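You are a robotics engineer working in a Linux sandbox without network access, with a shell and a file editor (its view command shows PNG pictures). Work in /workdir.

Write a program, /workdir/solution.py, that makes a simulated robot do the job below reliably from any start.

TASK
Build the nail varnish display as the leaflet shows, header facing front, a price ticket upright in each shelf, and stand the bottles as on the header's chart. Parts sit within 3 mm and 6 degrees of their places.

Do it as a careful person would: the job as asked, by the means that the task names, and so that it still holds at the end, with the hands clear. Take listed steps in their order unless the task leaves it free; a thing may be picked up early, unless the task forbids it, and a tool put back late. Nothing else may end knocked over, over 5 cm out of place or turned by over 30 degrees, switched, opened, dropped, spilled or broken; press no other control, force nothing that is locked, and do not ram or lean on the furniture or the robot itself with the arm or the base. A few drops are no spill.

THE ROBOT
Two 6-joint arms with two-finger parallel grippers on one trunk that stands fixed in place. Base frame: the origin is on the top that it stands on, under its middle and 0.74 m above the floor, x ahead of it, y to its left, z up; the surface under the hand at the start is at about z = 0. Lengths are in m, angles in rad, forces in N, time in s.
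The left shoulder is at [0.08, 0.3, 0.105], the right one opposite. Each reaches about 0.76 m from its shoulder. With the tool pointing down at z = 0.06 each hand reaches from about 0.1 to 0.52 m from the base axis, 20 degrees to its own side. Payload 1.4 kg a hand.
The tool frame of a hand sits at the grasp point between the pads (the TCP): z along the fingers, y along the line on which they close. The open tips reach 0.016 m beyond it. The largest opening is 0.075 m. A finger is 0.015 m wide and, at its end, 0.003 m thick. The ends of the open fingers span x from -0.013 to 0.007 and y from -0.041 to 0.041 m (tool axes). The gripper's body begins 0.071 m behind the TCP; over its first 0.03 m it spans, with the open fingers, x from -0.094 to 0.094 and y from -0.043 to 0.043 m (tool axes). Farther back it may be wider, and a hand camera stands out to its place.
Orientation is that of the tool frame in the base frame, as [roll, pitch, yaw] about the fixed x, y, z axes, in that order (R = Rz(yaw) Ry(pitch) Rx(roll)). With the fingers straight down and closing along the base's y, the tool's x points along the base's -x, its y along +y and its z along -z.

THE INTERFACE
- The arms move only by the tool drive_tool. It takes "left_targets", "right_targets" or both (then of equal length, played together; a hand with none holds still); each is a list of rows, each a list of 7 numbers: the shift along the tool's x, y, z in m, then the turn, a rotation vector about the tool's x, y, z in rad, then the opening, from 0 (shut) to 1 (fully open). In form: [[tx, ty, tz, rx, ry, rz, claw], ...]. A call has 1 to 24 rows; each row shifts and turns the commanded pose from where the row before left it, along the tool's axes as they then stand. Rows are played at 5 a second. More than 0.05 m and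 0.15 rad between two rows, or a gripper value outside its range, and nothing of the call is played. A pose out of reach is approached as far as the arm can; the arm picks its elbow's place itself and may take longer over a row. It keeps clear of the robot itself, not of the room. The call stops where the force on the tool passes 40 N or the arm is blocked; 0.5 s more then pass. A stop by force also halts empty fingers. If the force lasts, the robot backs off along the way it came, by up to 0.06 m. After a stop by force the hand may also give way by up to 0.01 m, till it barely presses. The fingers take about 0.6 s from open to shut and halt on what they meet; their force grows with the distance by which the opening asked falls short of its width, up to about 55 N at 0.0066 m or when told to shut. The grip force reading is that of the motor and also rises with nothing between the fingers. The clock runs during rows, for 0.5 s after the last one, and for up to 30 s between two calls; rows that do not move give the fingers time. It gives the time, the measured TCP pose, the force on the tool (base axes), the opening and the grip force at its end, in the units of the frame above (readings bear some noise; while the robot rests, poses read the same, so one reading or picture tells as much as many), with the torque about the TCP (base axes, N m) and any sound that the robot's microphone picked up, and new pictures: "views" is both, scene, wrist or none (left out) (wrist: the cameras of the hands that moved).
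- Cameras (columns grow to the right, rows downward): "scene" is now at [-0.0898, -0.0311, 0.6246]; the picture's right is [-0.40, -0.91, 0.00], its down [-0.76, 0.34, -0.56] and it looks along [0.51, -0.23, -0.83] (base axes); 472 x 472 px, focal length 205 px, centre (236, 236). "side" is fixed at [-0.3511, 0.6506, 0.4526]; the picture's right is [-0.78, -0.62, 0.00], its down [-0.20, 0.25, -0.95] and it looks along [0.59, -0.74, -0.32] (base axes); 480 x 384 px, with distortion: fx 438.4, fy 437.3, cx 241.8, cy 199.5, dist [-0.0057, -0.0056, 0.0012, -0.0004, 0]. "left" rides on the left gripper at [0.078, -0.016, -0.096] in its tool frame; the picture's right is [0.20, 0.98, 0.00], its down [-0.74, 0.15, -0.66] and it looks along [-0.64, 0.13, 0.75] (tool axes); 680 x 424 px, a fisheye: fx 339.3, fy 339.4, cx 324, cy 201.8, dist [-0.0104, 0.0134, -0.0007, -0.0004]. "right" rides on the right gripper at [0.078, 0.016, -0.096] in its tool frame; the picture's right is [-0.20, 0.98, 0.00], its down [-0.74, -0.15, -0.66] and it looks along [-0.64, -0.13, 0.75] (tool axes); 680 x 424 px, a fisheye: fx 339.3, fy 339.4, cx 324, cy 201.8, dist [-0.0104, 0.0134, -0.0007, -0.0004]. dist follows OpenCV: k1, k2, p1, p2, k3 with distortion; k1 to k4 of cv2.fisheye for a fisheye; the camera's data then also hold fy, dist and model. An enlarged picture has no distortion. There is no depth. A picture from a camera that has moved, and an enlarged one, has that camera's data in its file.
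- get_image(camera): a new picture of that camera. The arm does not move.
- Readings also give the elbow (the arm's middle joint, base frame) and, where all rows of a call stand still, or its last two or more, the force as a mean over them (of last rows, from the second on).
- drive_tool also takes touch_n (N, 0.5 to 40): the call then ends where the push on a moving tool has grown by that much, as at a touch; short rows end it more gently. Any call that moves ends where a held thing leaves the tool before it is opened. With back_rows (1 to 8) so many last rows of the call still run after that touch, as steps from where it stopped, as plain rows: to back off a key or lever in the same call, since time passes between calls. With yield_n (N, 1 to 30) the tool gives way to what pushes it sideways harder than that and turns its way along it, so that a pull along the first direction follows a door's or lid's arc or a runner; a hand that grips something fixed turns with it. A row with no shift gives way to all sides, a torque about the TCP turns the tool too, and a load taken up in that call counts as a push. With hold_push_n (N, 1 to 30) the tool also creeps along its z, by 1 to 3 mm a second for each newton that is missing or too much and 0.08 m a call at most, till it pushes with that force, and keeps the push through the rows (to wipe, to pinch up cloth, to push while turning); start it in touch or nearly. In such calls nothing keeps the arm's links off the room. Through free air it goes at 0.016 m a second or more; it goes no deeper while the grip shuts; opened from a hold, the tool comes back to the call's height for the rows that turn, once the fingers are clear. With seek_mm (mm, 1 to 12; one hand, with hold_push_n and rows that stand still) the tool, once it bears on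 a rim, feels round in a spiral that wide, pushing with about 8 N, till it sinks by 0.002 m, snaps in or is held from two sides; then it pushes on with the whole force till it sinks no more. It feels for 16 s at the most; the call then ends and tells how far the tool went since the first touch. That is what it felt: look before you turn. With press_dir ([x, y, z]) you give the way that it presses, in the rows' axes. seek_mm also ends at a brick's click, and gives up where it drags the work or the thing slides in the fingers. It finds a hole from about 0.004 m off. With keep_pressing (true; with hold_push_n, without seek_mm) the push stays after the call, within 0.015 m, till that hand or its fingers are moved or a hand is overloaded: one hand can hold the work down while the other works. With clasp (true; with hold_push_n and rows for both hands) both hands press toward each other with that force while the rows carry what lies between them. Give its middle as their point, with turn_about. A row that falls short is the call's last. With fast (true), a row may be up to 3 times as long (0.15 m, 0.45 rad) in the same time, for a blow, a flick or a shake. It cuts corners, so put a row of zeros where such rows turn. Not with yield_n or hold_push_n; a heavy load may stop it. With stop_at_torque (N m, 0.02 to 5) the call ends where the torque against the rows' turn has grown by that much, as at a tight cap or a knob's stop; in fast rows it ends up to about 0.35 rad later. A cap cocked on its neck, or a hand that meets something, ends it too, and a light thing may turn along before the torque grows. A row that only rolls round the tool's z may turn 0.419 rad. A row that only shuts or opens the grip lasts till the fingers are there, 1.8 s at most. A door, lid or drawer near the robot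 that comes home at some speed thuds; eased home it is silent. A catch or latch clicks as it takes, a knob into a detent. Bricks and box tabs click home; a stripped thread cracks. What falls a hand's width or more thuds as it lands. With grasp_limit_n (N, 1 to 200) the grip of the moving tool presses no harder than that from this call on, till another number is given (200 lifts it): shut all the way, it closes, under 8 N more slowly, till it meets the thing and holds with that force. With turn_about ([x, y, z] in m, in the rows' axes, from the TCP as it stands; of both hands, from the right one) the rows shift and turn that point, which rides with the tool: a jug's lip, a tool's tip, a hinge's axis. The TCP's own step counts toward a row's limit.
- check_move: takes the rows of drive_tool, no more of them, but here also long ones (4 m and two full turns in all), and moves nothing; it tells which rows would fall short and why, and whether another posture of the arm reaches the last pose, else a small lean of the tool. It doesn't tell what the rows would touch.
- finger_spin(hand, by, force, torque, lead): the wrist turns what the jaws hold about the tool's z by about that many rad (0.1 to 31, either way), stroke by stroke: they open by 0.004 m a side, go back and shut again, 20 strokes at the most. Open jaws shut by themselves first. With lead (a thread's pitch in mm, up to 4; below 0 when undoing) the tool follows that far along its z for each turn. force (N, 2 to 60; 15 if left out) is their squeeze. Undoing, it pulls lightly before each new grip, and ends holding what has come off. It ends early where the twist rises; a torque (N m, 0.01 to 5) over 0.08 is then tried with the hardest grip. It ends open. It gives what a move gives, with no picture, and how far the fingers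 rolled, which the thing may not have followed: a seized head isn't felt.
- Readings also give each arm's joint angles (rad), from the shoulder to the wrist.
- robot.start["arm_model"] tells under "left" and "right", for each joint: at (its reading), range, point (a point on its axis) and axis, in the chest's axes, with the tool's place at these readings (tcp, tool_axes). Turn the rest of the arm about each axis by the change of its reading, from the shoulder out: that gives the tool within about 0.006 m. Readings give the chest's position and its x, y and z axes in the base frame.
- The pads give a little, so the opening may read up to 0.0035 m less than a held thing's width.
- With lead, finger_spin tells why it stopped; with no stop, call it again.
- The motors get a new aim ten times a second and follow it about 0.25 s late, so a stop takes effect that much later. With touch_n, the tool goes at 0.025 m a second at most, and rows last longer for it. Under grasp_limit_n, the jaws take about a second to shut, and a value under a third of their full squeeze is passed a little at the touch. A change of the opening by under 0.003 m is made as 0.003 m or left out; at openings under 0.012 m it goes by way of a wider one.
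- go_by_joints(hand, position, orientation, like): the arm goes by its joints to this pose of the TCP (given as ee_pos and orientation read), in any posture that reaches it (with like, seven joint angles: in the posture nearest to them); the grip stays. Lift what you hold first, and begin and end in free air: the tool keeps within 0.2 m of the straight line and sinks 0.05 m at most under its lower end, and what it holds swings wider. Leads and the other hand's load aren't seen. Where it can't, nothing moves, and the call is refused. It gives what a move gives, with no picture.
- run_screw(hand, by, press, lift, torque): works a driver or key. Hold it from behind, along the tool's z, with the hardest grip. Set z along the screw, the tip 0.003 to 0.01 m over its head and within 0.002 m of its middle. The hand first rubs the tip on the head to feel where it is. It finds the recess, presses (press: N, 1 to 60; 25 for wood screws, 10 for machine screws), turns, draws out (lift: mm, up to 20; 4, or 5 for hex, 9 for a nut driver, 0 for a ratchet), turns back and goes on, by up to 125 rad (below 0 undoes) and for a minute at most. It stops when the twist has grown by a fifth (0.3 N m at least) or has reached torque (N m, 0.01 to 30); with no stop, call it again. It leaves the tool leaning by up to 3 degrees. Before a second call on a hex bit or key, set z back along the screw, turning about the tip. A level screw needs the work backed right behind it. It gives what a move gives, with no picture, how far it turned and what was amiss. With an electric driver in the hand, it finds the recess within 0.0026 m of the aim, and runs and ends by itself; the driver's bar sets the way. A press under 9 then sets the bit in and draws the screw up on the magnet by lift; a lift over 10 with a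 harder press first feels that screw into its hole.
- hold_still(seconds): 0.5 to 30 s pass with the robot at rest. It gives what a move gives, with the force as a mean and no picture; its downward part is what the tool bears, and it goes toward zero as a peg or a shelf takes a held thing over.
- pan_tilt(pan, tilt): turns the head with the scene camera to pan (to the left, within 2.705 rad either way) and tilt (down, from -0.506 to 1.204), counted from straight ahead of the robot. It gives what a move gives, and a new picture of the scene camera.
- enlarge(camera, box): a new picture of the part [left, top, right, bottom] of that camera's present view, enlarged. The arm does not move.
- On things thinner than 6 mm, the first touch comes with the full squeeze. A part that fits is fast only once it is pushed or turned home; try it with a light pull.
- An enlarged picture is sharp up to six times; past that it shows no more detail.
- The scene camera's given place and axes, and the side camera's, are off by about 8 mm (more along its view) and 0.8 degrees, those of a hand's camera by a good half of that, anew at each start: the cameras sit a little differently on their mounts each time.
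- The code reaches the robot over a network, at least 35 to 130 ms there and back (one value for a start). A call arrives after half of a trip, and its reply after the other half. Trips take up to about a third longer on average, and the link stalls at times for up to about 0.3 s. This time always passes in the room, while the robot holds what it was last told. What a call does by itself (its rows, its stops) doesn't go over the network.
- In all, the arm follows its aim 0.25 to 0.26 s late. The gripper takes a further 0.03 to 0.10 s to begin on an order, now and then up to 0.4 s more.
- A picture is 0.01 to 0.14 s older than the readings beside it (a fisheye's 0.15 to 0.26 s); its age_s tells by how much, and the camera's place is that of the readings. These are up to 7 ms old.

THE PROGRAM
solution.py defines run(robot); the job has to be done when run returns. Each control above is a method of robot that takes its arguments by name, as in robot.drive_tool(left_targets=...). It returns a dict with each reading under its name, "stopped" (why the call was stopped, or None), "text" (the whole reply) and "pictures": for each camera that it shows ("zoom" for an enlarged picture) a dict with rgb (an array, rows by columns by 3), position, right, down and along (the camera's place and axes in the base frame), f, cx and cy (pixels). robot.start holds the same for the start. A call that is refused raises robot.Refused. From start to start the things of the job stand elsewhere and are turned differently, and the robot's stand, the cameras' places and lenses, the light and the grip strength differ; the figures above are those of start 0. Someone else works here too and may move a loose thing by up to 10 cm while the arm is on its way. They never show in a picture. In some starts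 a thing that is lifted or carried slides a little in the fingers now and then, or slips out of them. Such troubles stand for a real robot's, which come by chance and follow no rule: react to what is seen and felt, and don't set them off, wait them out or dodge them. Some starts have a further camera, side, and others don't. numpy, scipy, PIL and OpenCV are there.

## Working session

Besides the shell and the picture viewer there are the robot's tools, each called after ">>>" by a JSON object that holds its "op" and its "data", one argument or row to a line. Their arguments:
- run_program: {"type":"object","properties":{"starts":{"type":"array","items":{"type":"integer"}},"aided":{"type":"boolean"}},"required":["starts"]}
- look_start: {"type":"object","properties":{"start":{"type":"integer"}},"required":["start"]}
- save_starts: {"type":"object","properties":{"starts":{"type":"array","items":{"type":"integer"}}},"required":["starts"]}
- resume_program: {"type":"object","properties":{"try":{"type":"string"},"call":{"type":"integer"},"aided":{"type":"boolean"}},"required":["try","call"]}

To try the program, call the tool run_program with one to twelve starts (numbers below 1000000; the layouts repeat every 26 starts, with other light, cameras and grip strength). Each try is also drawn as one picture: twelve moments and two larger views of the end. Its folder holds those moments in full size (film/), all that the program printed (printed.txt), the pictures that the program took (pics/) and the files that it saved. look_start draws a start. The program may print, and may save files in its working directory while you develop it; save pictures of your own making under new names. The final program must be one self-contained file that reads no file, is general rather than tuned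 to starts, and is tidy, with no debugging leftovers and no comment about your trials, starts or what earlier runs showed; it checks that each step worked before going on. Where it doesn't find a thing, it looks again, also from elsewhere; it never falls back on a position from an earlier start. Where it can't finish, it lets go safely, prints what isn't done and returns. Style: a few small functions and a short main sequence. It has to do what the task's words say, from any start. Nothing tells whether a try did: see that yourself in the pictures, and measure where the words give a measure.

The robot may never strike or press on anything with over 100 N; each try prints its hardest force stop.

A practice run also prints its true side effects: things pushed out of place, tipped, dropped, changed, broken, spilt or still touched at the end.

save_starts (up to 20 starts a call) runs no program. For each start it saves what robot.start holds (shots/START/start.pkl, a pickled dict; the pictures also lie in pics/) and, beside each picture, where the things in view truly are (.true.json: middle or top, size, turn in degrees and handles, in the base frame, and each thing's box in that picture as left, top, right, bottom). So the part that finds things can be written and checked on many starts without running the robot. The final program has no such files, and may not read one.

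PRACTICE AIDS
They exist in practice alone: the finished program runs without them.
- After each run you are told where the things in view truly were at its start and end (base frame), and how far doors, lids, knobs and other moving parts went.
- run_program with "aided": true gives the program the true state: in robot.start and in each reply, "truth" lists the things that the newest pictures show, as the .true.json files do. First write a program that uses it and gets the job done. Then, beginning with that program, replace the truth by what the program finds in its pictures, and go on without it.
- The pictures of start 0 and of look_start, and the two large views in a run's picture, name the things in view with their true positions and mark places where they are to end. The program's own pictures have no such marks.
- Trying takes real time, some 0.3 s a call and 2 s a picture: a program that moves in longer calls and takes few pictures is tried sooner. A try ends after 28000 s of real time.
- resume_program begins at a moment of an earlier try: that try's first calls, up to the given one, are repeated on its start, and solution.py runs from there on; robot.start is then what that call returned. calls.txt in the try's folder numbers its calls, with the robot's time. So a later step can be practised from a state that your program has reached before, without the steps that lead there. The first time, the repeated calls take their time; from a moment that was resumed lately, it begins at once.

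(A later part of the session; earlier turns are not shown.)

```bash
cd /workdir && cat src/5_world.py
```

```text
# ---------------------------------------------------------------- what the robot knows

TABLE = (0, .75, -.95, .65)  # the stretch of x and y that is surveyed
ROBOT_FOOT = boxes_of([(0, 60, -430, 430, 0, 30), (0, 100, 175, 425, 0, 5), (0, 100, -425, -175, 0, 5)])
GOOD_FIT, LOST_FIT = .45, .3


class Thing:
    """A part, with the holder that it came in and, once it is built in, the number of its seat."""

    def __init__(self, kind, pose, eye):
        self.kind, self.pose, self.seat, self.colours, self.weights = kind, pose, None, [], []
        self.racked, self.surveyed, self.first_seen_from, self.vagueness = True, None, eye, np.inf
        self.sure, self.inspections = False, 0

    @property
    def boxes(self):
        return placed(SHAPES[self.kind].boxes, self.pose)

    @property
    def holder(self):
        return placed(SHAPES[self.kind].holder, self.levelled) if self.racked else NO_BOXES

    @property
    def levelled(self):
        return frame([*self.pose[:2, 3], rest_height(self.kind)], Z * yaw_of(self.pose))

    def sighted(self, view, pose):
        """Takes a pose that is news, or seen from nearer and steeper. A find is sure once it is seen from a second side."""
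        sight = view.eye - pose[:3, 3]
        self.sure |= unit(sight) @ unit(self.first_seen_from - pose[:3, 3]) < np.cos(15 * DEG)
        vagueness = max(.3, sight @ sight / max(sight[2], MM))
        news = distance(pose, self.pose) > 16 * MM * vagueness or pose[:3, 0] @ self.pose[:3, 0] < 0
        if vagueness < 1.2 * self.vagueness or news or self.seat is not None:
            self.pose, self.vagueness = pose, vagueness

    def note_colours(self, view, boxes):
        """Notes a bottle's colour, or those of the header's chart, apart from how brightly they are lit."""
        if self.kind in ('bottle', 'header'):
            points = apply(facing(view, self.kind, self.pose), VARNISH if self.kind == 'bottle' else CHART)
            seen, rgb = view.sees(points, boxes), view.colours(view.pixels(points))
            shades = rgb / (rgb.max(1, keepdims=True) + 30)
            if self.kind == 'bottle' and seen.mean() > .6:
                self.colours.append(np.median(shades[seen], 0))
            elif self.kind == 'header' and seen.all() and unit(points[4] - view.eye) @ self.pose[:3, 1] > .3:
                self.colours.append(shades)
            self.weights += [distance(self.pose, view.pose) ** -2] * (len(self.colours) - len(self.weights))


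def boxes_of_all(things):
    return np.vstack([NO_BOXES] + [thing.boxes for thing in things])


def camera_pose(picture):
    axes = np.c_[picture['right'], picture['down'], picture['along']]
    return frame(picture['position'], Rotation.from_matrix(axes).as_rotvec())


def lens_matrix(picture):
    return np.array([[picture['f'], 0, picture['cx'] - .5], [0, picture['f'], picture['cy'] - .5], [0, 0, 1]])


def table_mosaic(robot, balls):
    """Enlarged pieces of the scene camera's picture, joined into a view straight down with 1 mm to a pixel."""
    whole = robot.get_image(camera='scene')['pictures']['scene']
    eye, side = np.array(whole['position']), whole['rgb'].shape[1] // 4
    pose, lens = frame(eye, np.pi * unit(X - Y)), dict(f=eye[2] / MM, cx=(TABLE[3] - eye[1]) / MM, cy=800 - eye[0] / MM)
    wide = View(whole['rgb'], camera_pose(whole), lens_matrix(whole), balls)
    table = grid(np.arange(.05, TABLE[1], .02), np.arange(*TABLE[2:], .02), [0])
    corners = np.unique(wide.pixels(table[wide.shows(table)]) // side, axis=0).astype(int) * side
    pieces = [robot.enlarge(camera='scene', box=[x, y, x + side, y + side])['pictures']['zoom'] for x, y in corners.tolist()]
    mosaic = None
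    for piece in [whole] + pieces:
        warp = lens_matrix(piece) @ camera_pose(piece)[:3, :3].T @ pose[:3, :3] @ inv(lens_matrix(lens))
        image = np.dstack([piece['rgb'], np.ones(piece['rgb'].shape[:2])]).astype(np.float32)
        image = cv2.warpPerspective(image, warp, (1600, 900), flags=cv2.INTER_LINEAR | cv2.WARP_INVERSE_MAP)
        image, covered = image[..., :3], image[..., 3] > .999
        if mosaic is None:
            mosaic = image
        elif covered.any():
            mosaic[covered] = image[covered] * mosaic[covered].mean() / image[covered].mean()
    return View(mosaic, pose, lens_matrix(lens), balls)


class Room:
    """Everything that is no part of the job, as tall as it could be from how it covers the bare table in the mosaic."""
    CELL, CORNER = 10 * MM, np.array([-.3, TABLE[2], 0])
    CELLS = CORNER + CELL * grid(range(115), range(160), range(60)).reshape(115, 160, 60, 3)

    def __init__(self, view):
        self.view, self.fields = view, {}
        self.floor = grid(np.arange(*TABLE[:2], 5 * MM), np.arange(*TABLE[2:], 5 * MM), [0]).reshape(150, -1, 3)
        hue, saturation, value = cv2.split(cv2.cvtColor(view.colours(view.pixels(self.floor)), cv2.COLOR_RGB2HSV))
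        tints = np.dstack([np.cos(hue * DEG), np.sin(hue * DEG)]) * saturation[..., None]
        middle = (self.floor[..., 0] < .5) & (abs(self.floor[..., 1]) < .4)
        usual = np.median(tints[middle], 0)
        unlike = np.linalg.norm(tints - usual, axis=-1) / np.linalg.norm(usual) + (value < .35 * np.median(value[middle]))
        self.armed = behind_balls(view.eye, self.floor, view.balls, 25 * MM)
        self.on_table = np.maximum.accumulate(((unlike < .18) & ~self.armed).sum(0) > 6)  # a wall stands at its right end
        self.bare = ndimage.median_filter(unlike < .35, 3) & self.on_table

    def places(self, reach, boxes):
        """Points of the table, 3 mm apart, that are within reach of where it is bare or hidden by the boxes."""
        near = ndimage.distance_transform_edt(~self.free_floor(boxes)) * 5 * MM <= reach
        points = grid(np.arange(.02, TABLE[1], 3 * MM), np.arange(*TABLE[2:], 3 * MM), [0])
        return points[self.on_floor(near, points)]

    def hiding_places(self, boxes):
        """Points of the table where the mosaic shows something else, and where nothing known stands."""
        points = self.places(.03, boxes)[::23]
        return points[~self.on_floor(self.bare, points) & (box_distance(points, boxes) > 15 * MM)]

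    def free_floor(self, boxes):
        hidden = self.armed | behind_boxes(self.view.eye, self.floor, boxes, 14 * MM)
        nearest = ndimage.distance_transform_edt(hidden, (5, 1), return_distances=False, return_indices=True)
        return self.bare[tuple(nearest)] & self.on_table

    def on_floor(self, mask, points):
        cells = np.round((points[..., :2] - self.floor[0, 0, :2]) / (5 * MM)).astype(int) + 1
        return np.pad(mask, 1)[np.clip(cells[..., 0], 1, len(mask) + 1), np.clip(cells[..., 1], 0, mask.shape[1] + 1)]

    def rebuild(self, boxes, arms):
        """For each arm, a field of distances to the room, the mast and the other arm where that is parked."""
        cells, eye, ahead = self.CELLS, self.view.eye, np.clip(self.CELLS, [.04, -1, 0], [1, 1, .5])
        covered = ~self.on_floor(self.free_floor(boxes), eye + (ahead - eye) * eye[2] / (eye[2] - ahead[..., 2:]))
        filled = np.logical_and.accumulate(covered, 2)
        filled[..., 15:] = ndimage.grey_opening(filled[..., 15:], (4, 4, 1))  # what is thin is not taken to be tall
        for level in range(60):  # the leaflets at the back lean away
            filled[80:, :, level] &= np.roll(filled[..., level], round(level * np.tan(20 * DEG)), 0)[80:]
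        filled |= box_distance(cells, MAST) == 0
        for arm, other in (arms, arms[::-1]):
            taken = filled.copy()
            for centre, radius in zip(*other.balls(PARKED, WIDEST)):
                i, j, k = (slice(max(0, n - 6), n + 7) for n in np.round((centre - self.CORNER) / self.CELL).astype(int))
                taken[i, j, k] |= np.linalg.norm(cells[i, j, k] - centre, axis=-1) < radius + self.CELL
            self.fields[arm.name] = (ndimage.distance_transform_edt(~taken) - .5).astype(np.float32) * self.CELL

    def block(self, boxes):
        for field in self.fields.values():
            field[..., :20] = np.minimum(field[..., :20], box_distance(self.CELLS[:, :, :20], boxes))

    def clearance(self, arm, points):
        cells = np.moveaxis((points - self.CORNER) / self.CELL, -1, 0)
        return ndimage.map_coordinates(self.fields[arm.name], cells, order=1, mode='nearest')


class World:
    """The things, the room and the arms, with a Kalman filter over the arms' errors and the place of the display's base."""

    def __init__(self, robot):
        self.robot, self.things, self.holders, self.room, self.site = robot, [], ROBOT_FOOT[1:], None, None
        self.errors, self.covariance, self.scene_error, self.setbacks = np.zeros(54), np.zeros((54, 54)), np.eye(4), 0
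        self.arms = [Arm(robot, name, self.errors[24 * k:24 * k + 24]) for k, name in enumerate(('left', 'right'))]
        own = block_diag(spread((7,) * 3, (.5,) * 3), spread((4,) * 3, (1,) * 3), np.eye(6) * (2.2 * DEG) ** 2)
        self.covariance[:42, :42] = block_diag(own, np.zeros((6, 6)), own)
        stands = np.r_[0:6, 24:30]
        shared = np.vstack([np.block([[np.eye(3), -np.cross(arm.shoulder[:3, 3], np.eye(3)).T], [np.zeros((3, 3)), np.eye(3)]])
                            for arm in self.arms])
        self.covariance[np.ix_(stands, stands)] += shared @ spread((10, 10, 3), (1.4, 1.4, 1)) @ shared.T

    def of(self, kind):
        return [thing for thing in self.things if thing.kind == kind]

    def loose(self, kind):
        return [thing for thing in self.of(kind) if thing.seat is None]

    def seated(self, kind, number):
        return next((thing for thing in self.of(kind) if thing.seat == number), None)

    def seat(self, kind, number):
        return self.base.pose @ SEATS[kind][number]

    def empty_seats(self):
        return [step for step in STEPS if not self.seated(*step)]

    def holding(self, thing):
        return any(arm.load is thing for arm in self.arms)

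    def movable(self, *without):
        """The things that can be put aside."""
        return [thing for thing in self.loose('bottle') + self.loose('shelf') if thing not in without]

    def missing(self):
        return [kind for kind, count in COUNTS.items() if len(self.of(kind)) < count]

    def doubtful(self):
        """The things that need another look: unconfirmed finds, and those whose colours are wanted."""
        coloured = self.loose('bottle') + [header for header in self.of('header') if header.seat is not None]
        return [thing for thing in self.things if not thing.sure or thing in coloured and not thing.colours]

    @property
    def ready_arms(self):
        return [arm for arm in self.arms if arm.calibrated]

    @property
    def base(self):
        return self.of('base')[0]

    def boxes(self, *without):
        return np.vstack([self.holders, *(thing.holder for thing in self.things),
                          boxes_of_all(thing for thing in self.things if thing not in without)])

    def robot_balls(self):
        return np.vstack([np.column_stack(arm.balls(arm.joints, arm.gap)) for arm in self.arms])

    def survey(self):
        """Finds the things and the room with the scene camera, while the arms are parked."""
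        view = table_mosaic(self.robot, self.robot_balls())
        view.pose = view.pose @ self.scene_error
        self.room = Room(view)
        if self.of('base'):
            self.find_display(view)
        fits = self.observe(view, [thing for thing in self.things if thing.kind != 'base' and not self.holding(thing)])
        self.discover(view)
        for thing in self.things:
            thing.surveyed = thing.pose if thing not in fits else fits[thing].pose if fits[thing].quality > GOOD_FIT else None
        self.map_room()

    def find_display(self, view):
        """Follows the base, with all that is built on it, if it has been shifted."""
        boxes = self.boxes(self.base, *(thing for thing in self.things if thing.seat is not None))
        near, *far = (track(view, 'base', self.base.pose, spread((size, size, 2), (.3, .3, size / 3)), boxes) for size in (4, 20, 50, 50))
        far = max(far, key=lambda fit: fit.quality)
        if far.quality > max(near.quality + .1, LOST_FIT):
            self.shift_display(far.pose)

    def shift_display(self, pose):
        self.move_base(frame([*pose[:2, 3], 0], Z * yaw_of(pose)))
        self.forget(48, spread((8, 8, 0), (0, 0, 3)))

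    def align_scene(self):
        """Corrects the scene camera's pose so that it agrees with the hands' cameras on where the things are."""
        def misses(error):
            view.pose = given @ twist(error)
            return np.r_[(view.pixels(points) - pixels).ravel() / 4, error / np.repeat([10 * MM, DEG], 3)]

        view, given = self.room.view, self.room.view.pose
        pairs = [[apply(pose, SHAPES[thing.kind].balls[[0, -1], :3]) for pose in (thing.pose, thing.surveyed)]
                 for thing in self.things if thing.surveyed is not None]
        points, pixels = np.vstack([pair[0] for pair in pairs]), view.pixels(np.vstack([pair[1] for pair in pairs]))
        error = twist(least_squares(misses, np.zeros(6), loss='soft_l1').x)
        view.pose, self.scene_error = given @ error, self.scene_error @ error
        self.room = Room(view)

    def map_room(self):
        self.room.rebuild(np.vstack([self.boxes(), ROBOT_FOOT[:1]]), self.arms)

    def look(self, arm, things=None):
        """Takes a picture with a hand's camera and learns from it, of these things or of all; gives the view and the fits."""
        picture = self.robot.enlarge(camera=arm.name, box=[112, 0, 536, 424])['pictures']['zoom']
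        given = camera_pose(picture)
        self.forget(24 * self.arms.index(arm) + 18, np.eye(6) * (.12 * DEG) ** 2)
        view = View(picture['rgb'], arm.true_camera(given), lens_matrix(picture), self.robot_balls())
        fits = {}
        if self.of('base'):
            fits[self.base] = self.calibrate(arm, given, view)
            view.pose, view.balls = arm.true_camera(given), self.robot_balls()
        if arm.load:
            fits[arm.load] = self.follow_load(arm, view)
        if arm.calibrated:
            fits.update(self.observe(view, [thing for thing in (self.things if things is None else things) if thing not in fits]))
            if things is None:
                self.discover(view)
        return view, fits

    def follow_load(self, arm, view):
        """Finds how the load lies in the fingers, where it may have slid."""
        guess, boxes = arm.tool @ arm.hold, self.boxes(arm.load)
        near, *far = (track(view, arm.load.kind, guess, restated(spread((shift, 1, shift), (1, turn, 1)), inv(arm.hold)), boxes)
                      for shift, turn in ((3, 3), (6, 10), (5, 22)))
        fit = max([near] + far, key=lambda fit: fit.quality + .08 * (fit is near))
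        if fit.quality > GOOD_FIT:
            arm.load.pose, arm.hold = fit.pose, inv(arm.tool) @ fit.pose
        return fit

    def forget(self, first, covariance):
        """Starts six of the filter's numbers afresh."""
        part = slice(first, first + 6)
        self.errors[part] = self.covariance[part] = self.covariance[:, part] = 0
        self.covariance[part, part] = covariance

    def calibrate(self, arm, given, view):
        """Corrects the arm's errors and the base's place from where the base appears in the view."""
        def miss(errors):
            self.errors[:] = errors
            return offset(self.base.pose @ twist(errors[48:]), arm.true_camera(given) @ seen)

        seen, errors = inv(view.pose) @ self.base.pose, self.errors.copy()
        slopes = np.array([miss(errors + step) for step in 1e-5 * np.eye(len(errors))]).T / 1e-5
        self.errors[:] = errors
        self.covariance[48:, 48:] += spread((.2, .2, 0), (0, 0, .1))
        expected = slopes @ self.covariance @ slopes.T
        fit = track(view, 'base', self.base.pose, expected + spread((3, 3, 1), (.3, .3, 1)), self.boxes(self.base))
        if fit.quality < GOOD_FIT or fit.seen < .1:
            return fit
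        seen, self.base.sure = inv(view.pose) @ fit.pose, True
        if miss(errors) @ np.linalg.solve(expected + fit.covariance, miss(errors)) > 30:
            self.covariance[48:, 48:] += spread((5, 5, 0), (0, 0, 2))
        gain = self.covariance @ slopes.T @ inv(slopes @ self.covariance @ slopes.T + fit.covariance)
        for _ in range(3):
            now = self.errors.copy()
            self.errors[:] = errors - gain @ (miss(now) - slopes @ (now - errors))
        self.covariance -= gain @ slopes @ self.covariance
        self.covariance = (self.covariance + self.covariance.T) / 2
        self.move_base(self.base.pose @ twist(self.errors[48:]))
        self.errors[48:] = 0
        return fit

    def move_base(self, pose):
        change = pose @ inv(self.base.pose)
        for thing in self.things:
            if thing.kind == 'base' or thing.seat is not None:
                thing.pose = change @ thing.pose

    def locate(self, view, thing):
        """Fits a thing near where it should be; one that has not been handled yet may also stand the other way round."""
        boxes, covariance = self.boxes(thing), resting_spread(thing.kind) * (1 if thing.sure else 4)
        if thing.seat is not None:
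            fit = track(view, thing.kind, self.seat(thing.kind, thing.seat), spread((2, 2, 2), (1.2, 1.2, 1)), boxes)
            wide = fit if thing.sure else track(view, thing.kind, thing.pose, spread((4, 4, 7), (4, 4, 2)), boxes)
            return wide if wide.quality > fit.quality + .2 else fit
        guess = thing.pose if abs(thing.pose[2, 3] - rest_height(thing.kind)) > 12 * MM else thing.levelled
        fit = track(view, thing.kind, guess, covariance, boxes)
        if thing.racked and fit.plain and thing.kind in ('side', 'shelf', 'header'):
            turned = track(view, thing.kind, guess @ frame(turn=Z * np.pi), 4 * resting_spread(thing.kind), boxes)
            return turned if turned.plain and turned.merit > 1.15 * fit.merit else fit
        return fit

    def observe(self, view, things):
        """Fits those of the things that should be in view; a loose one that is plainly not there is forgotten."""
        fits = {}
        for thing in things:
            fit = fits[thing] = self.locate(view, thing)
            if fit.quality > GOOD_FIT and (fit.seen > .15 if thing.sure or thing.seat is not None else fit.plain):
                thing.sighted(view, fit.pose)
                thing.note_colours(view, self.boxes(thing))
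            elif fit.quality < LOST_FIT and fit.plain and thing.seat is None and not self.holding(thing):
                self.remove(thing)
        return fits

    def discover(self, view):
        """Searches the view for the things that are not yet known: in the seat that is due, and on the table."""
        for kind, number in self.empty_seats()[:1] if self.site is not None else []:
            thing = Thing(kind, self.seat(kind, number), view.eye)
            thing.seat = number
            if kind in self.missing() and (fit := self.locate(view, thing)).quality > GOOD_FIT and fit.plain:
                self.things.append(thing)
        for kind in sorted(self.missing(), key=('base', 'header', 'side', 'ticket', 'bottle', 'shelf').index):
            reach = {'base': .1, 'side': .08, 'header': .06, 'bottle': .02}.get(kind, .04) * (1 + self.setbacks / 2)
            places = self.room.places(reach, self.boxes())
            for fit in detect(view, kind, self.boxes(), places[view.shows(places)]):
                thing = Thing(kind, fit.pose, view.eye)
                apart = box_distance(apply(fit.pose, SHAPES[kind].balls[:, :3]), boxes_of_all(self.things)) > SHAPES[kind].balls[:, 3]
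                if fit.quality > GOOD_FIT and fit.plain and apart.all() and kind in self.missing():
                    self.things.append(thing)
                    thing.pose = self.locate(view, thing).pose
                    thing.sighted(view, thing.levelled)
                    thing.note_colours(view, self.boxes(thing))

    def remove(self, thing):
        """Forgets a thing; the arms keep off its place until the room is mapped anew."""
        self.things = [other for other in self.things if other is not thing]
        self.room.block(np.vstack([thing.boxes, thing.holder]))

    def bottle_seats(self):
        """Matches the loose bottles' colours to the chart's dots for the seats that are still empty."""
        bottles, seats = self.loose('bottle'), [n for n in range(COUNTS['bottle']) if not self.seated('bottle', n)]
        chart, *colours = (np.average(thing.colours, 0, thing.weights) for thing in self.of('header') + bottles)
        rows, columns = linear_sum_assignment(((chart[seats, None] - colours) ** 2).sum(-1))
        return {seats[row]: bottles[column] for row, column in zip(rows, columns)}
```

```bash
cd /workdir && for s in 211 213 217 218 219 220 229; do echo == $s; awk '/MOVE header 0/{f=1} /MOVE ticket|MOVE bottle/{if(f&&g)exit} /placed/{if(f)g=1} f' runs/042_start$s/log.txt | grep -v " look " | head -24 | cut -c11-150; done; cat t45.py; cat m2.py; ls runs/042_start215 | head -30
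```

```text
== 211
c463 MOVE header 0 right 2.9 (527 294 6 y-113) -> (410 106 90 y-105) pad(45 0 115) w3 tilt 80
c487   gap 2.1 hold 5.7 -0.9 2.5 -0.3 -1.0 0.3
c498   settle 6 6.0 -0.2 1.8 -0.2 0.6 0.4 bias 0.4 1.1 8.0 0.8 -1.1 0.1
c503    peck goal 12 0.8 0.3 19.0 0.5 0.4 -0.1 aside [0. 0.] way 0
c504    peck goal 12 0.6 0.7 19.6 0.8 1.1 -0.2 aside [0. 0.] way 0
c512    peck goal 12 0.2 0.6 17.3 0.4 0.2 -0.1 aside [-0.3 -0.2] way 0
c513    peck goal 12 0.3 0.4 17.1 0.4 0.2 -0.2 aside [-0.3 -0.2] way 0
c519    peck goal 4 -3.1 0.6 10.1 0.6 0.7 0.0 aside [-0.3 -0.2] way 0
c520    peck goal 4 -2.9 -0.1 9.4 0.4 -0.0 0.3 aside [-0.3 -0.2] way 0
c528    peck goal 12 1.1 -1.2 13.8 0.2 0.0 -0.0 aside [ 1.2 -0.5] way 0
c530    peck goal 4 2.2 0.4 9.2 0.4 0.2 -0.2 aside [ 1.2 -0.5] way 0
c531    peck goal 4 2.0 1.1 10.1 0.7 0.9 -0.5 aside [ 1.2 -0.5] way 0
c537    peck goal -3 0.5 -0.4 1.7 0.3 0.4 -0.1 aside [ 1.2 -0.5] way 0
c537   lower 1.7 calls 39
c545   placed -1.2 1.2 -0.5 0.5 -1.5 0.1
c545 CHECKPOINT
== 213
c343 MOVE header 0 left 1.1 (522 138 5 y-75) -> (270 -26 90 y-19) pad(0 0 115) w3 tilt 50
c365   gap 2.0 hold -1.7 0.2 -0.1 0.1 -1.0 -0.1
c379    peck goal 12 -1.3 1.3 9.1 0.5 0.4 -0.0 aside [0. 0.] way 0
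c381    peck goal 4 1.1 1.7 0.8 0.6 0.0 0.3 aside [0. 0.] way 0
c383    peck goal -3 1.3 1.2 0.6 -0.1 -0.6 0.2 aside [0. 0.] way 0
c383   lower 0.6 calls 9
c391   placed 0.9 0.4 1.1 0.2 -0.2 0.0
c391 CHECKPOINT
== 217
c308 MOVE header 0 left 3.5 (482 -44 6 y-109) -> (406 -219 90 y-92) pad(-68 0 45) w3 tilt 60
c334   gap 2.1 hold 0.4 -0.3 1.7 -0.3 -0.2 -0.1
c348    peck goal 12 -0.1 -0.4 9.6 0.1 0.0 -0.1 aside [0. 0.] way 0
c350    peck goal 4 1.5 0.1 8.9 0.3 -0.5 -0.3 aside [0. 0.] way 0
c351    peck goal 4 -4.1 1.5 10.8 0.4 -0.8 0.7 aside [0. 0.] way 0
c357    peck goal 6 -0.4 1.2 7.5 0.3 0.2 0.3 aside [-0.8 -0. ] way 0
c359    peck goal -2 0.2 1.7 3.3 0.6 -0.2 0.2 aside [-0.8 -0. ] way 0
c360    peck goal -2 1.7 0.6 5.4 0.7 -1.6 0.1 aside [-0.8 -0. ] way 0
c366    peck goal 0 0.8 0.9 5.6 0.5 -0.5 0.1 aside [-1.2 -0.7] way 0
c367    peck goal 0 1.7 0.8 5.5 0.5 -1.1 -0.0 aside [-1.2 -0.7] way 0
c373    peck goal 3 1.3 0.2 11.8 0.8 -0.8 -0.1 aside [-1.6 -1.8] way 0
c374    peck goal 3 4.3 0.8 10.5 0.9 -0.7 -0.5 aside [-1.6 -1.8] way 0
c382    peck goal 12 -1.2 0.0 13.0 0.6 -0.2 0.1 aside [-1.9 -1.8] way 0
c384    peck goal 4 1.0 -0.0 11.3 1.0 -1.0 -0.2 aside [-1.9 -1.8] way 0
c385    peck goal 4 0.8 1.5 11.6 1.0 -1.1 0.0 aside [-1.9 -1.8] way 0
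c389   lower 14.3 calls 46
c403    peck goal 12 0.4 1.5 14.7 0.4 -0.2 0.2 aside [0. 0.] way 0
c405    peck goal 4 0.4 0.9 8.2 0.8 -0.5 0.1 aside [0. 0.] way 0
c406    peck goal 4 -3.1 1.3 10.3 1.0 -0.8 0.8 aside [0. 0.] way 0
c412    peck goal 5 -0.5 0.7 15.3 0.8 -0.5 0.3 aside [-0.4 -0.4] way 0
c413    peck goal 5 4.6 0.4 14.9 0.8 -0.7 -0.5 aside [-0.4 -0.4] way 0
c421    peck goal 12 5.8 -0.4 27.0 1.5 -1.9 -0.5 aside [ 0.1 -0.5] way 0
c422    peck goal 12 1.8 0.2 26.7 1.3 -1.3 -0.3 aside [ 0.1 -0.5] way 0
c430    peck goal 12 3.1 0.4 26.3 1.3 -1.9 -0.6 aside [-3.  0.] way 0
== 218
c429 MOVE header 0 right 3.1 (532 289 6 y-89) -> (447 80 90 y-98) pad(68 0 95) w3 tilt 80
c453   gap 2.1 hold -0.5 -0.6 2.2 -0.4 -0.1 0.3
c462   settle 6 -7.3 -0.8 1.3 0.6 -1.1 -5.0 bias -6.9 -8.7 -12.0 -1.9 2.0 -0.4
c467    peck goal 12 -7.0 9.7 38.0 6.2 2.5 0.9 aside [0. 0.] way 0
c468    peck goal 12 -10.7 9.4 40.7 6.0 4.6 0.7 aside [0. 0.] way 0
c478    peck goal 12 19.5 12.1 1.7 2.0 -2.1 -2.4 aside [ 3. -3.] way 0
c480    peck goal 4 24.1 12.0 -11.4 1.4 -2.9 -3.1 aside [ 3. -3.] way 0
c482    peck goal -3 26.1 12.1 -21.3 0.9 -3.2 -3.4 aside [ 3. -3.] way 0
c482   lower -21.3 calls 20
c498   settle 10 1.6 -6.6 -0.5 1.9 0.2 -1.3 bias -12.0 5.8 1.0 1.1 2.0 2.0
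c503    peck goal 12 -1.5 11.6 19.0 2.0 0.8 -1.3 aside [0. 0.] way 0
c504    peck goal 12 -4.2 13.0 21.9 2.0 2.2 -1.4 aside [0. 0.] way 0
c512    peck goal 12 -1.8 13.1 17.2 2.7 0.8 -1.5 aside [ 0.7 -3. ] way 0
c513    peck goal 12 -1.2 13.4 16.6 2.8 0.6 -1.6 aside [ 0.7 -3. ] way 0
c521    peck goal 12 -0.1 13.5 17.2 2.7 0.7 -1.6 aside [ 1.7 -3. ] way 0
c522    peck goal 12 1.2 13.3 16.2 2.6 -0.0 -1.6 aside [ 1.7 -3. ] way 0
c528    peck goal 4 -0.0 13.7 9.4 2.8 1.0 -1.7 aside [ 1.7 -3. ] way 0
c529    peck goal 4 -1.0 13.9 9.4 2.9 1.1 -1.6 aside [ 1.7 -3. ] way 0
c535    peck goal 6 0.5 13.5 10.1 2.7 0.9 -1.5 aside [ 1.8 -3. ] way 0
c536    peck goal 6 0.4 13.7 10.6 2.7 1.3 -1.5 aside [ 1.8 -3. ] way 0
c542    peck goal -2 -0.3 14.1 4.9 2.9 1.0 -1.5 aside [ 1.8 -3. ] way 0
c543    peck goal -2 -1.1 14.1 5.2 2.9 1.0 -1.6 aside [ 1.8 -3. ] way 0
c549    peck goal 2 0.7 14.2 5.5 2.6 0.6 -1.7 aside [ 1.9 -3. ] way 0
c550    peck goal 2 0.9 14.1 5.6 2.7 0.8 -1.7 aside [ 1.9 -3. ] way 0
== 219
c372 MOVE header 0 left 2.2 (573 16 5 y-60) -> (482 -220 90 y-88) pad(-45 0 115) w3 tilt 80
c394   gap 2.2 hold 2.8 -2.0 1.1 -0.8 -1.2 -0.1
c403   settle 6 4.2 1.0 0.1 0.0 0.2 -0.3 bias 2.6 -0.9 0.8 -0.5 -0.3 -0.2
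c408    peck goal 12 1.1 1.1 11.9 0.1 -0.4 -0.4 aside [0. 0.] way 0
c410    peck goal 4 3.5 0.8 10.6 0.6 -0.9 -0.6 aside [0. 0.] way 0
c411    peck goal 4 4.8 0.6 11.1 0.5 -1.3 -0.5 aside [0. 0.] way 0
c419    peck goal 12 0.3 0.8 12.9 0.2 -0.2 -0.3 aside [-1.6 -0.4] way 0
c421    peck goal 4 3.3 0.9 10.9 0.9 -1.3 -0.6 aside [-1.6 -0.4] way 0
c422    peck goal 4 2.8 1.0 10.8 0.9 -1.2 -0.7 aside [-1.6 -0.4] way 0
c430    peck goal 12 -1.0 0.8 12.1 0.2 -0.1 -0.2 aside [-3.  -0.8] way 0
c432    peck goal 4 1.6 0.7 10.9 1.0 -1.1 -0.6 aside [-3.  -0.8] way 0
c433    peck goal 4 -0.3 -0.2 7.2 0.7 0.6 -0.9 aside [-3.  -0.8] way 0
c439    peck goal -3 0.4 0.8 0.3 0.8 -0.5 -0.3 aside [-3.  -0.8] way 0
c439   lower 0.3 calls 36
c447   placed -0.1 1.7 0.6 0.2 0.5 0.1
c447 CHECKPOINT
== 220
c387 MOVE header 0 left 0.6 (591 254 5 y-52) -> (411 170 90 y-13) pad(0 0 115) w3 tilt 50
c405   gap 2.0 hold 0.5 0.3 -0.0 0.2 0.0 0.2
c417    peck goal 12 3.3 -1.3 20.7 -0.3 -1.5 -0.1 aside [0. 0.] way 0
c418    peck goal 12 3.1 -1.7 20.7 -0.3 -1.4 -0.2 aside [0. 0.] way 0
c424    peck goal 4 -2.8 -0.2 7.0 -0.0 0.1 0.0 aside [0. 0.] way 0
c426    peck goal -3 1.7 -0.2 8.5 -0.3 -1.6 -0.1 aside [0. 0.] way 0
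c427    peck goal -3 1.2 0.5 8.3 -0.2 -1.6 0.0 aside [0. 0.] way 0
c433    peck goal 5 -2.3 0.6 5.7 0.0 0.2 0.1 aside [-1.   0.2] way 0
c435    peck goal -3 -3.4 0.3 1.3 -0.1 -0.3 -0.0 aside [-1.   0.2] way 0
c437    peck goal -3 -1.6 0.2 -0.1 0.1 -0.5 -0.1 aside [-1.   0.2] way 0
c437   lower -0.1 calls 25
c445   placed -0.1 0.2 -0.7 0.3 -0.1 -0.1
c445 CHECKPOINT
== 229
c382 MOVE header 0 left 1.9 (549 -6 4 y-87) -> (404 -66 90 y7) pad(0 0 115) w3 tilt 50
c395   settle 6 -6.5 2.1 -4.4 -0.6 -0.5 0.7 bias 0.8 -2.1 1.2 -0.1 -0.3 -0.3
c401   settle 6 12.1 -0.6 9.8 0.9 0.9 -1.2 bias 0.9 -1.9 7.6 -0.1 -0.8 -0.2
c405 TROUBLE in grab the fingers missed the header
c418 survey missing []
c421 err ba(2,74) si(-88,228) si(-92,284) sh(183,-74) sh(58,-190) sh(307,-10) he(3,-14) ti(2,-15) ti(2,-15) ti(-2,-16) bo(-1,-13) bo(1,-12) 
c421 scene error -13.6 3.1 -6.1 0.3 1.1 0.2
c421 MOVE header 0 left 2.6 (548 -3 5 y-87) -> (405 -66 90 y6) pad(-22 0 115) w3 tilt 50
c436   settle 6 5.7 -0.1 6.0 0.4 0.3 -0.4 bias 0.3 -1.0 3.6 -0.3 -0.5 -0.4
c442   settle 6 -7.1 1.4 -4.2 -0.7 -0.4 0.9 bias -0.2 -0.7 -0.6 0.3 -0.0 -0.2
c446 TROUBLE in grab the fingers missed the header
c459 survey missing []
c462 err ba(2,73) si(-87,228) si(-91,284) sh(183,-75) sh(58,-191) sh(308,-10) he(4,-15) ti(2,-15) ti(2,-15) ti(-2,-16) bo(-1,-13) bo(1,-12) 
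c462 scene error -11.5 4.5 -7.4 0.4 0.9 0.2
c462 MOVE header 0 left 2.9 (549 -4 5 y-88) -> (405 -67 90 y6) pad(-68 0 115) w3 tilt 60
c486   gap 2.1 hold 6.3 1.2 3.0 0.6 -2.6 -0.6
c497   settle 6 3.2 -1.7 2.1 -0.1 -0.2 0.7 bias 1.6 0.7 5.2 -0.2 -0.8 0.1
c502    peck goal 12 2.2 1.6 8.3 0.8 -0.3 0.1 aside [0. 0.] way 0
c504    peck goal 4 2.7 1.8 0.8 0.9 -0.4 0.1 aside [0. 0.] way 0
c506    peck goal -3 2.8 2.2 0.6 0.2 -0.7 0.4 aside [0. 0.] way 0
c506   lower 0.6 calls 9
c514   placed 0.8 2.5 -0.4 0.1 0.2 0.3
c514 CHECKPOINT
import sys,pickle
from dbg import *
np.set_printoptions(precision=1,suppress=True,linewidth=200)
run,start,kind=sys.argv[1:4]
for n in sys.argv[4:]:
    d=pickle.load(open('runs/%s_start%s/looks/%s.pkl'%(run,start,n),'rb'))
    f=[x for x in d['fits'] if x[0]==kind][0];pre=[p for k,p,s in d['pre']['things'] if k==kind]
    pre=min(pre,key=lambda p:distance(p,f[1]))
    print(n,'pre',pp(pre),fmt(offset(frame(pre[:3,3],Z*yaw_of(pre)),pre)),'fit',pp(f[1]),fmt(offset(pre,f[1])),'%.2f'%f[2])
    print('  eye in fit',apply(inv(f[1]),d['pose'][:3,3])/MM,'tool in fit',apply(inv(f[1]),d['tool'][:3,3])/MM,'tool y',(inv(f[1])@d['tool'])[:3,1]*57.3)
    for t in d['truth'] or []:
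        if kind_of(t['name'])==kind: print('  truth',pp(true_pose(t)),t['name'])
"""m2.py run start name name ... -> pics/a.png"""
import sys,glob,cv2,numpy as np
from dbg import stack
ims=[]
for a in sys.argv[2:]:
    s,n=a.split(':');f=glob.glob('runs/%s_start%s*/looks/%s*.jpg'%(sys.argv[1],s,n))[0];im=cv2.imread(f)
    if im.shape[1]>1000: im=im[150:850,150:1500];im=cv2.resize(im,None,fx=1000/1350,fy=1000/1350,interpolation=cv2.INTER_AREA)[:500];parts=[im[:,:500].copy(),im[:,500:].copy()]
    else: parts=[cv2.resize(im,(500,500),interpolation=cv2.INTER_AREA)]
    cv2.putText(parts[0],a,(5,20),0,.6,(0,255,255),2);ims+=parts
cv2.imwrite('pics/a.png',stack(ims,2 if len(ims)<5 else 3 if len(ims) in(5,6) and not any('s' in a for a in sys.argv[2:]) else 4))
calls.txt
film
film.png
joints.txt
log.txt
looks
pics
printed.txt
solution.py
w1369.pkl
w137.pkl
w182.pkl
w226.pkl
w266.pkl
w361.pkl
w97.pkl
```

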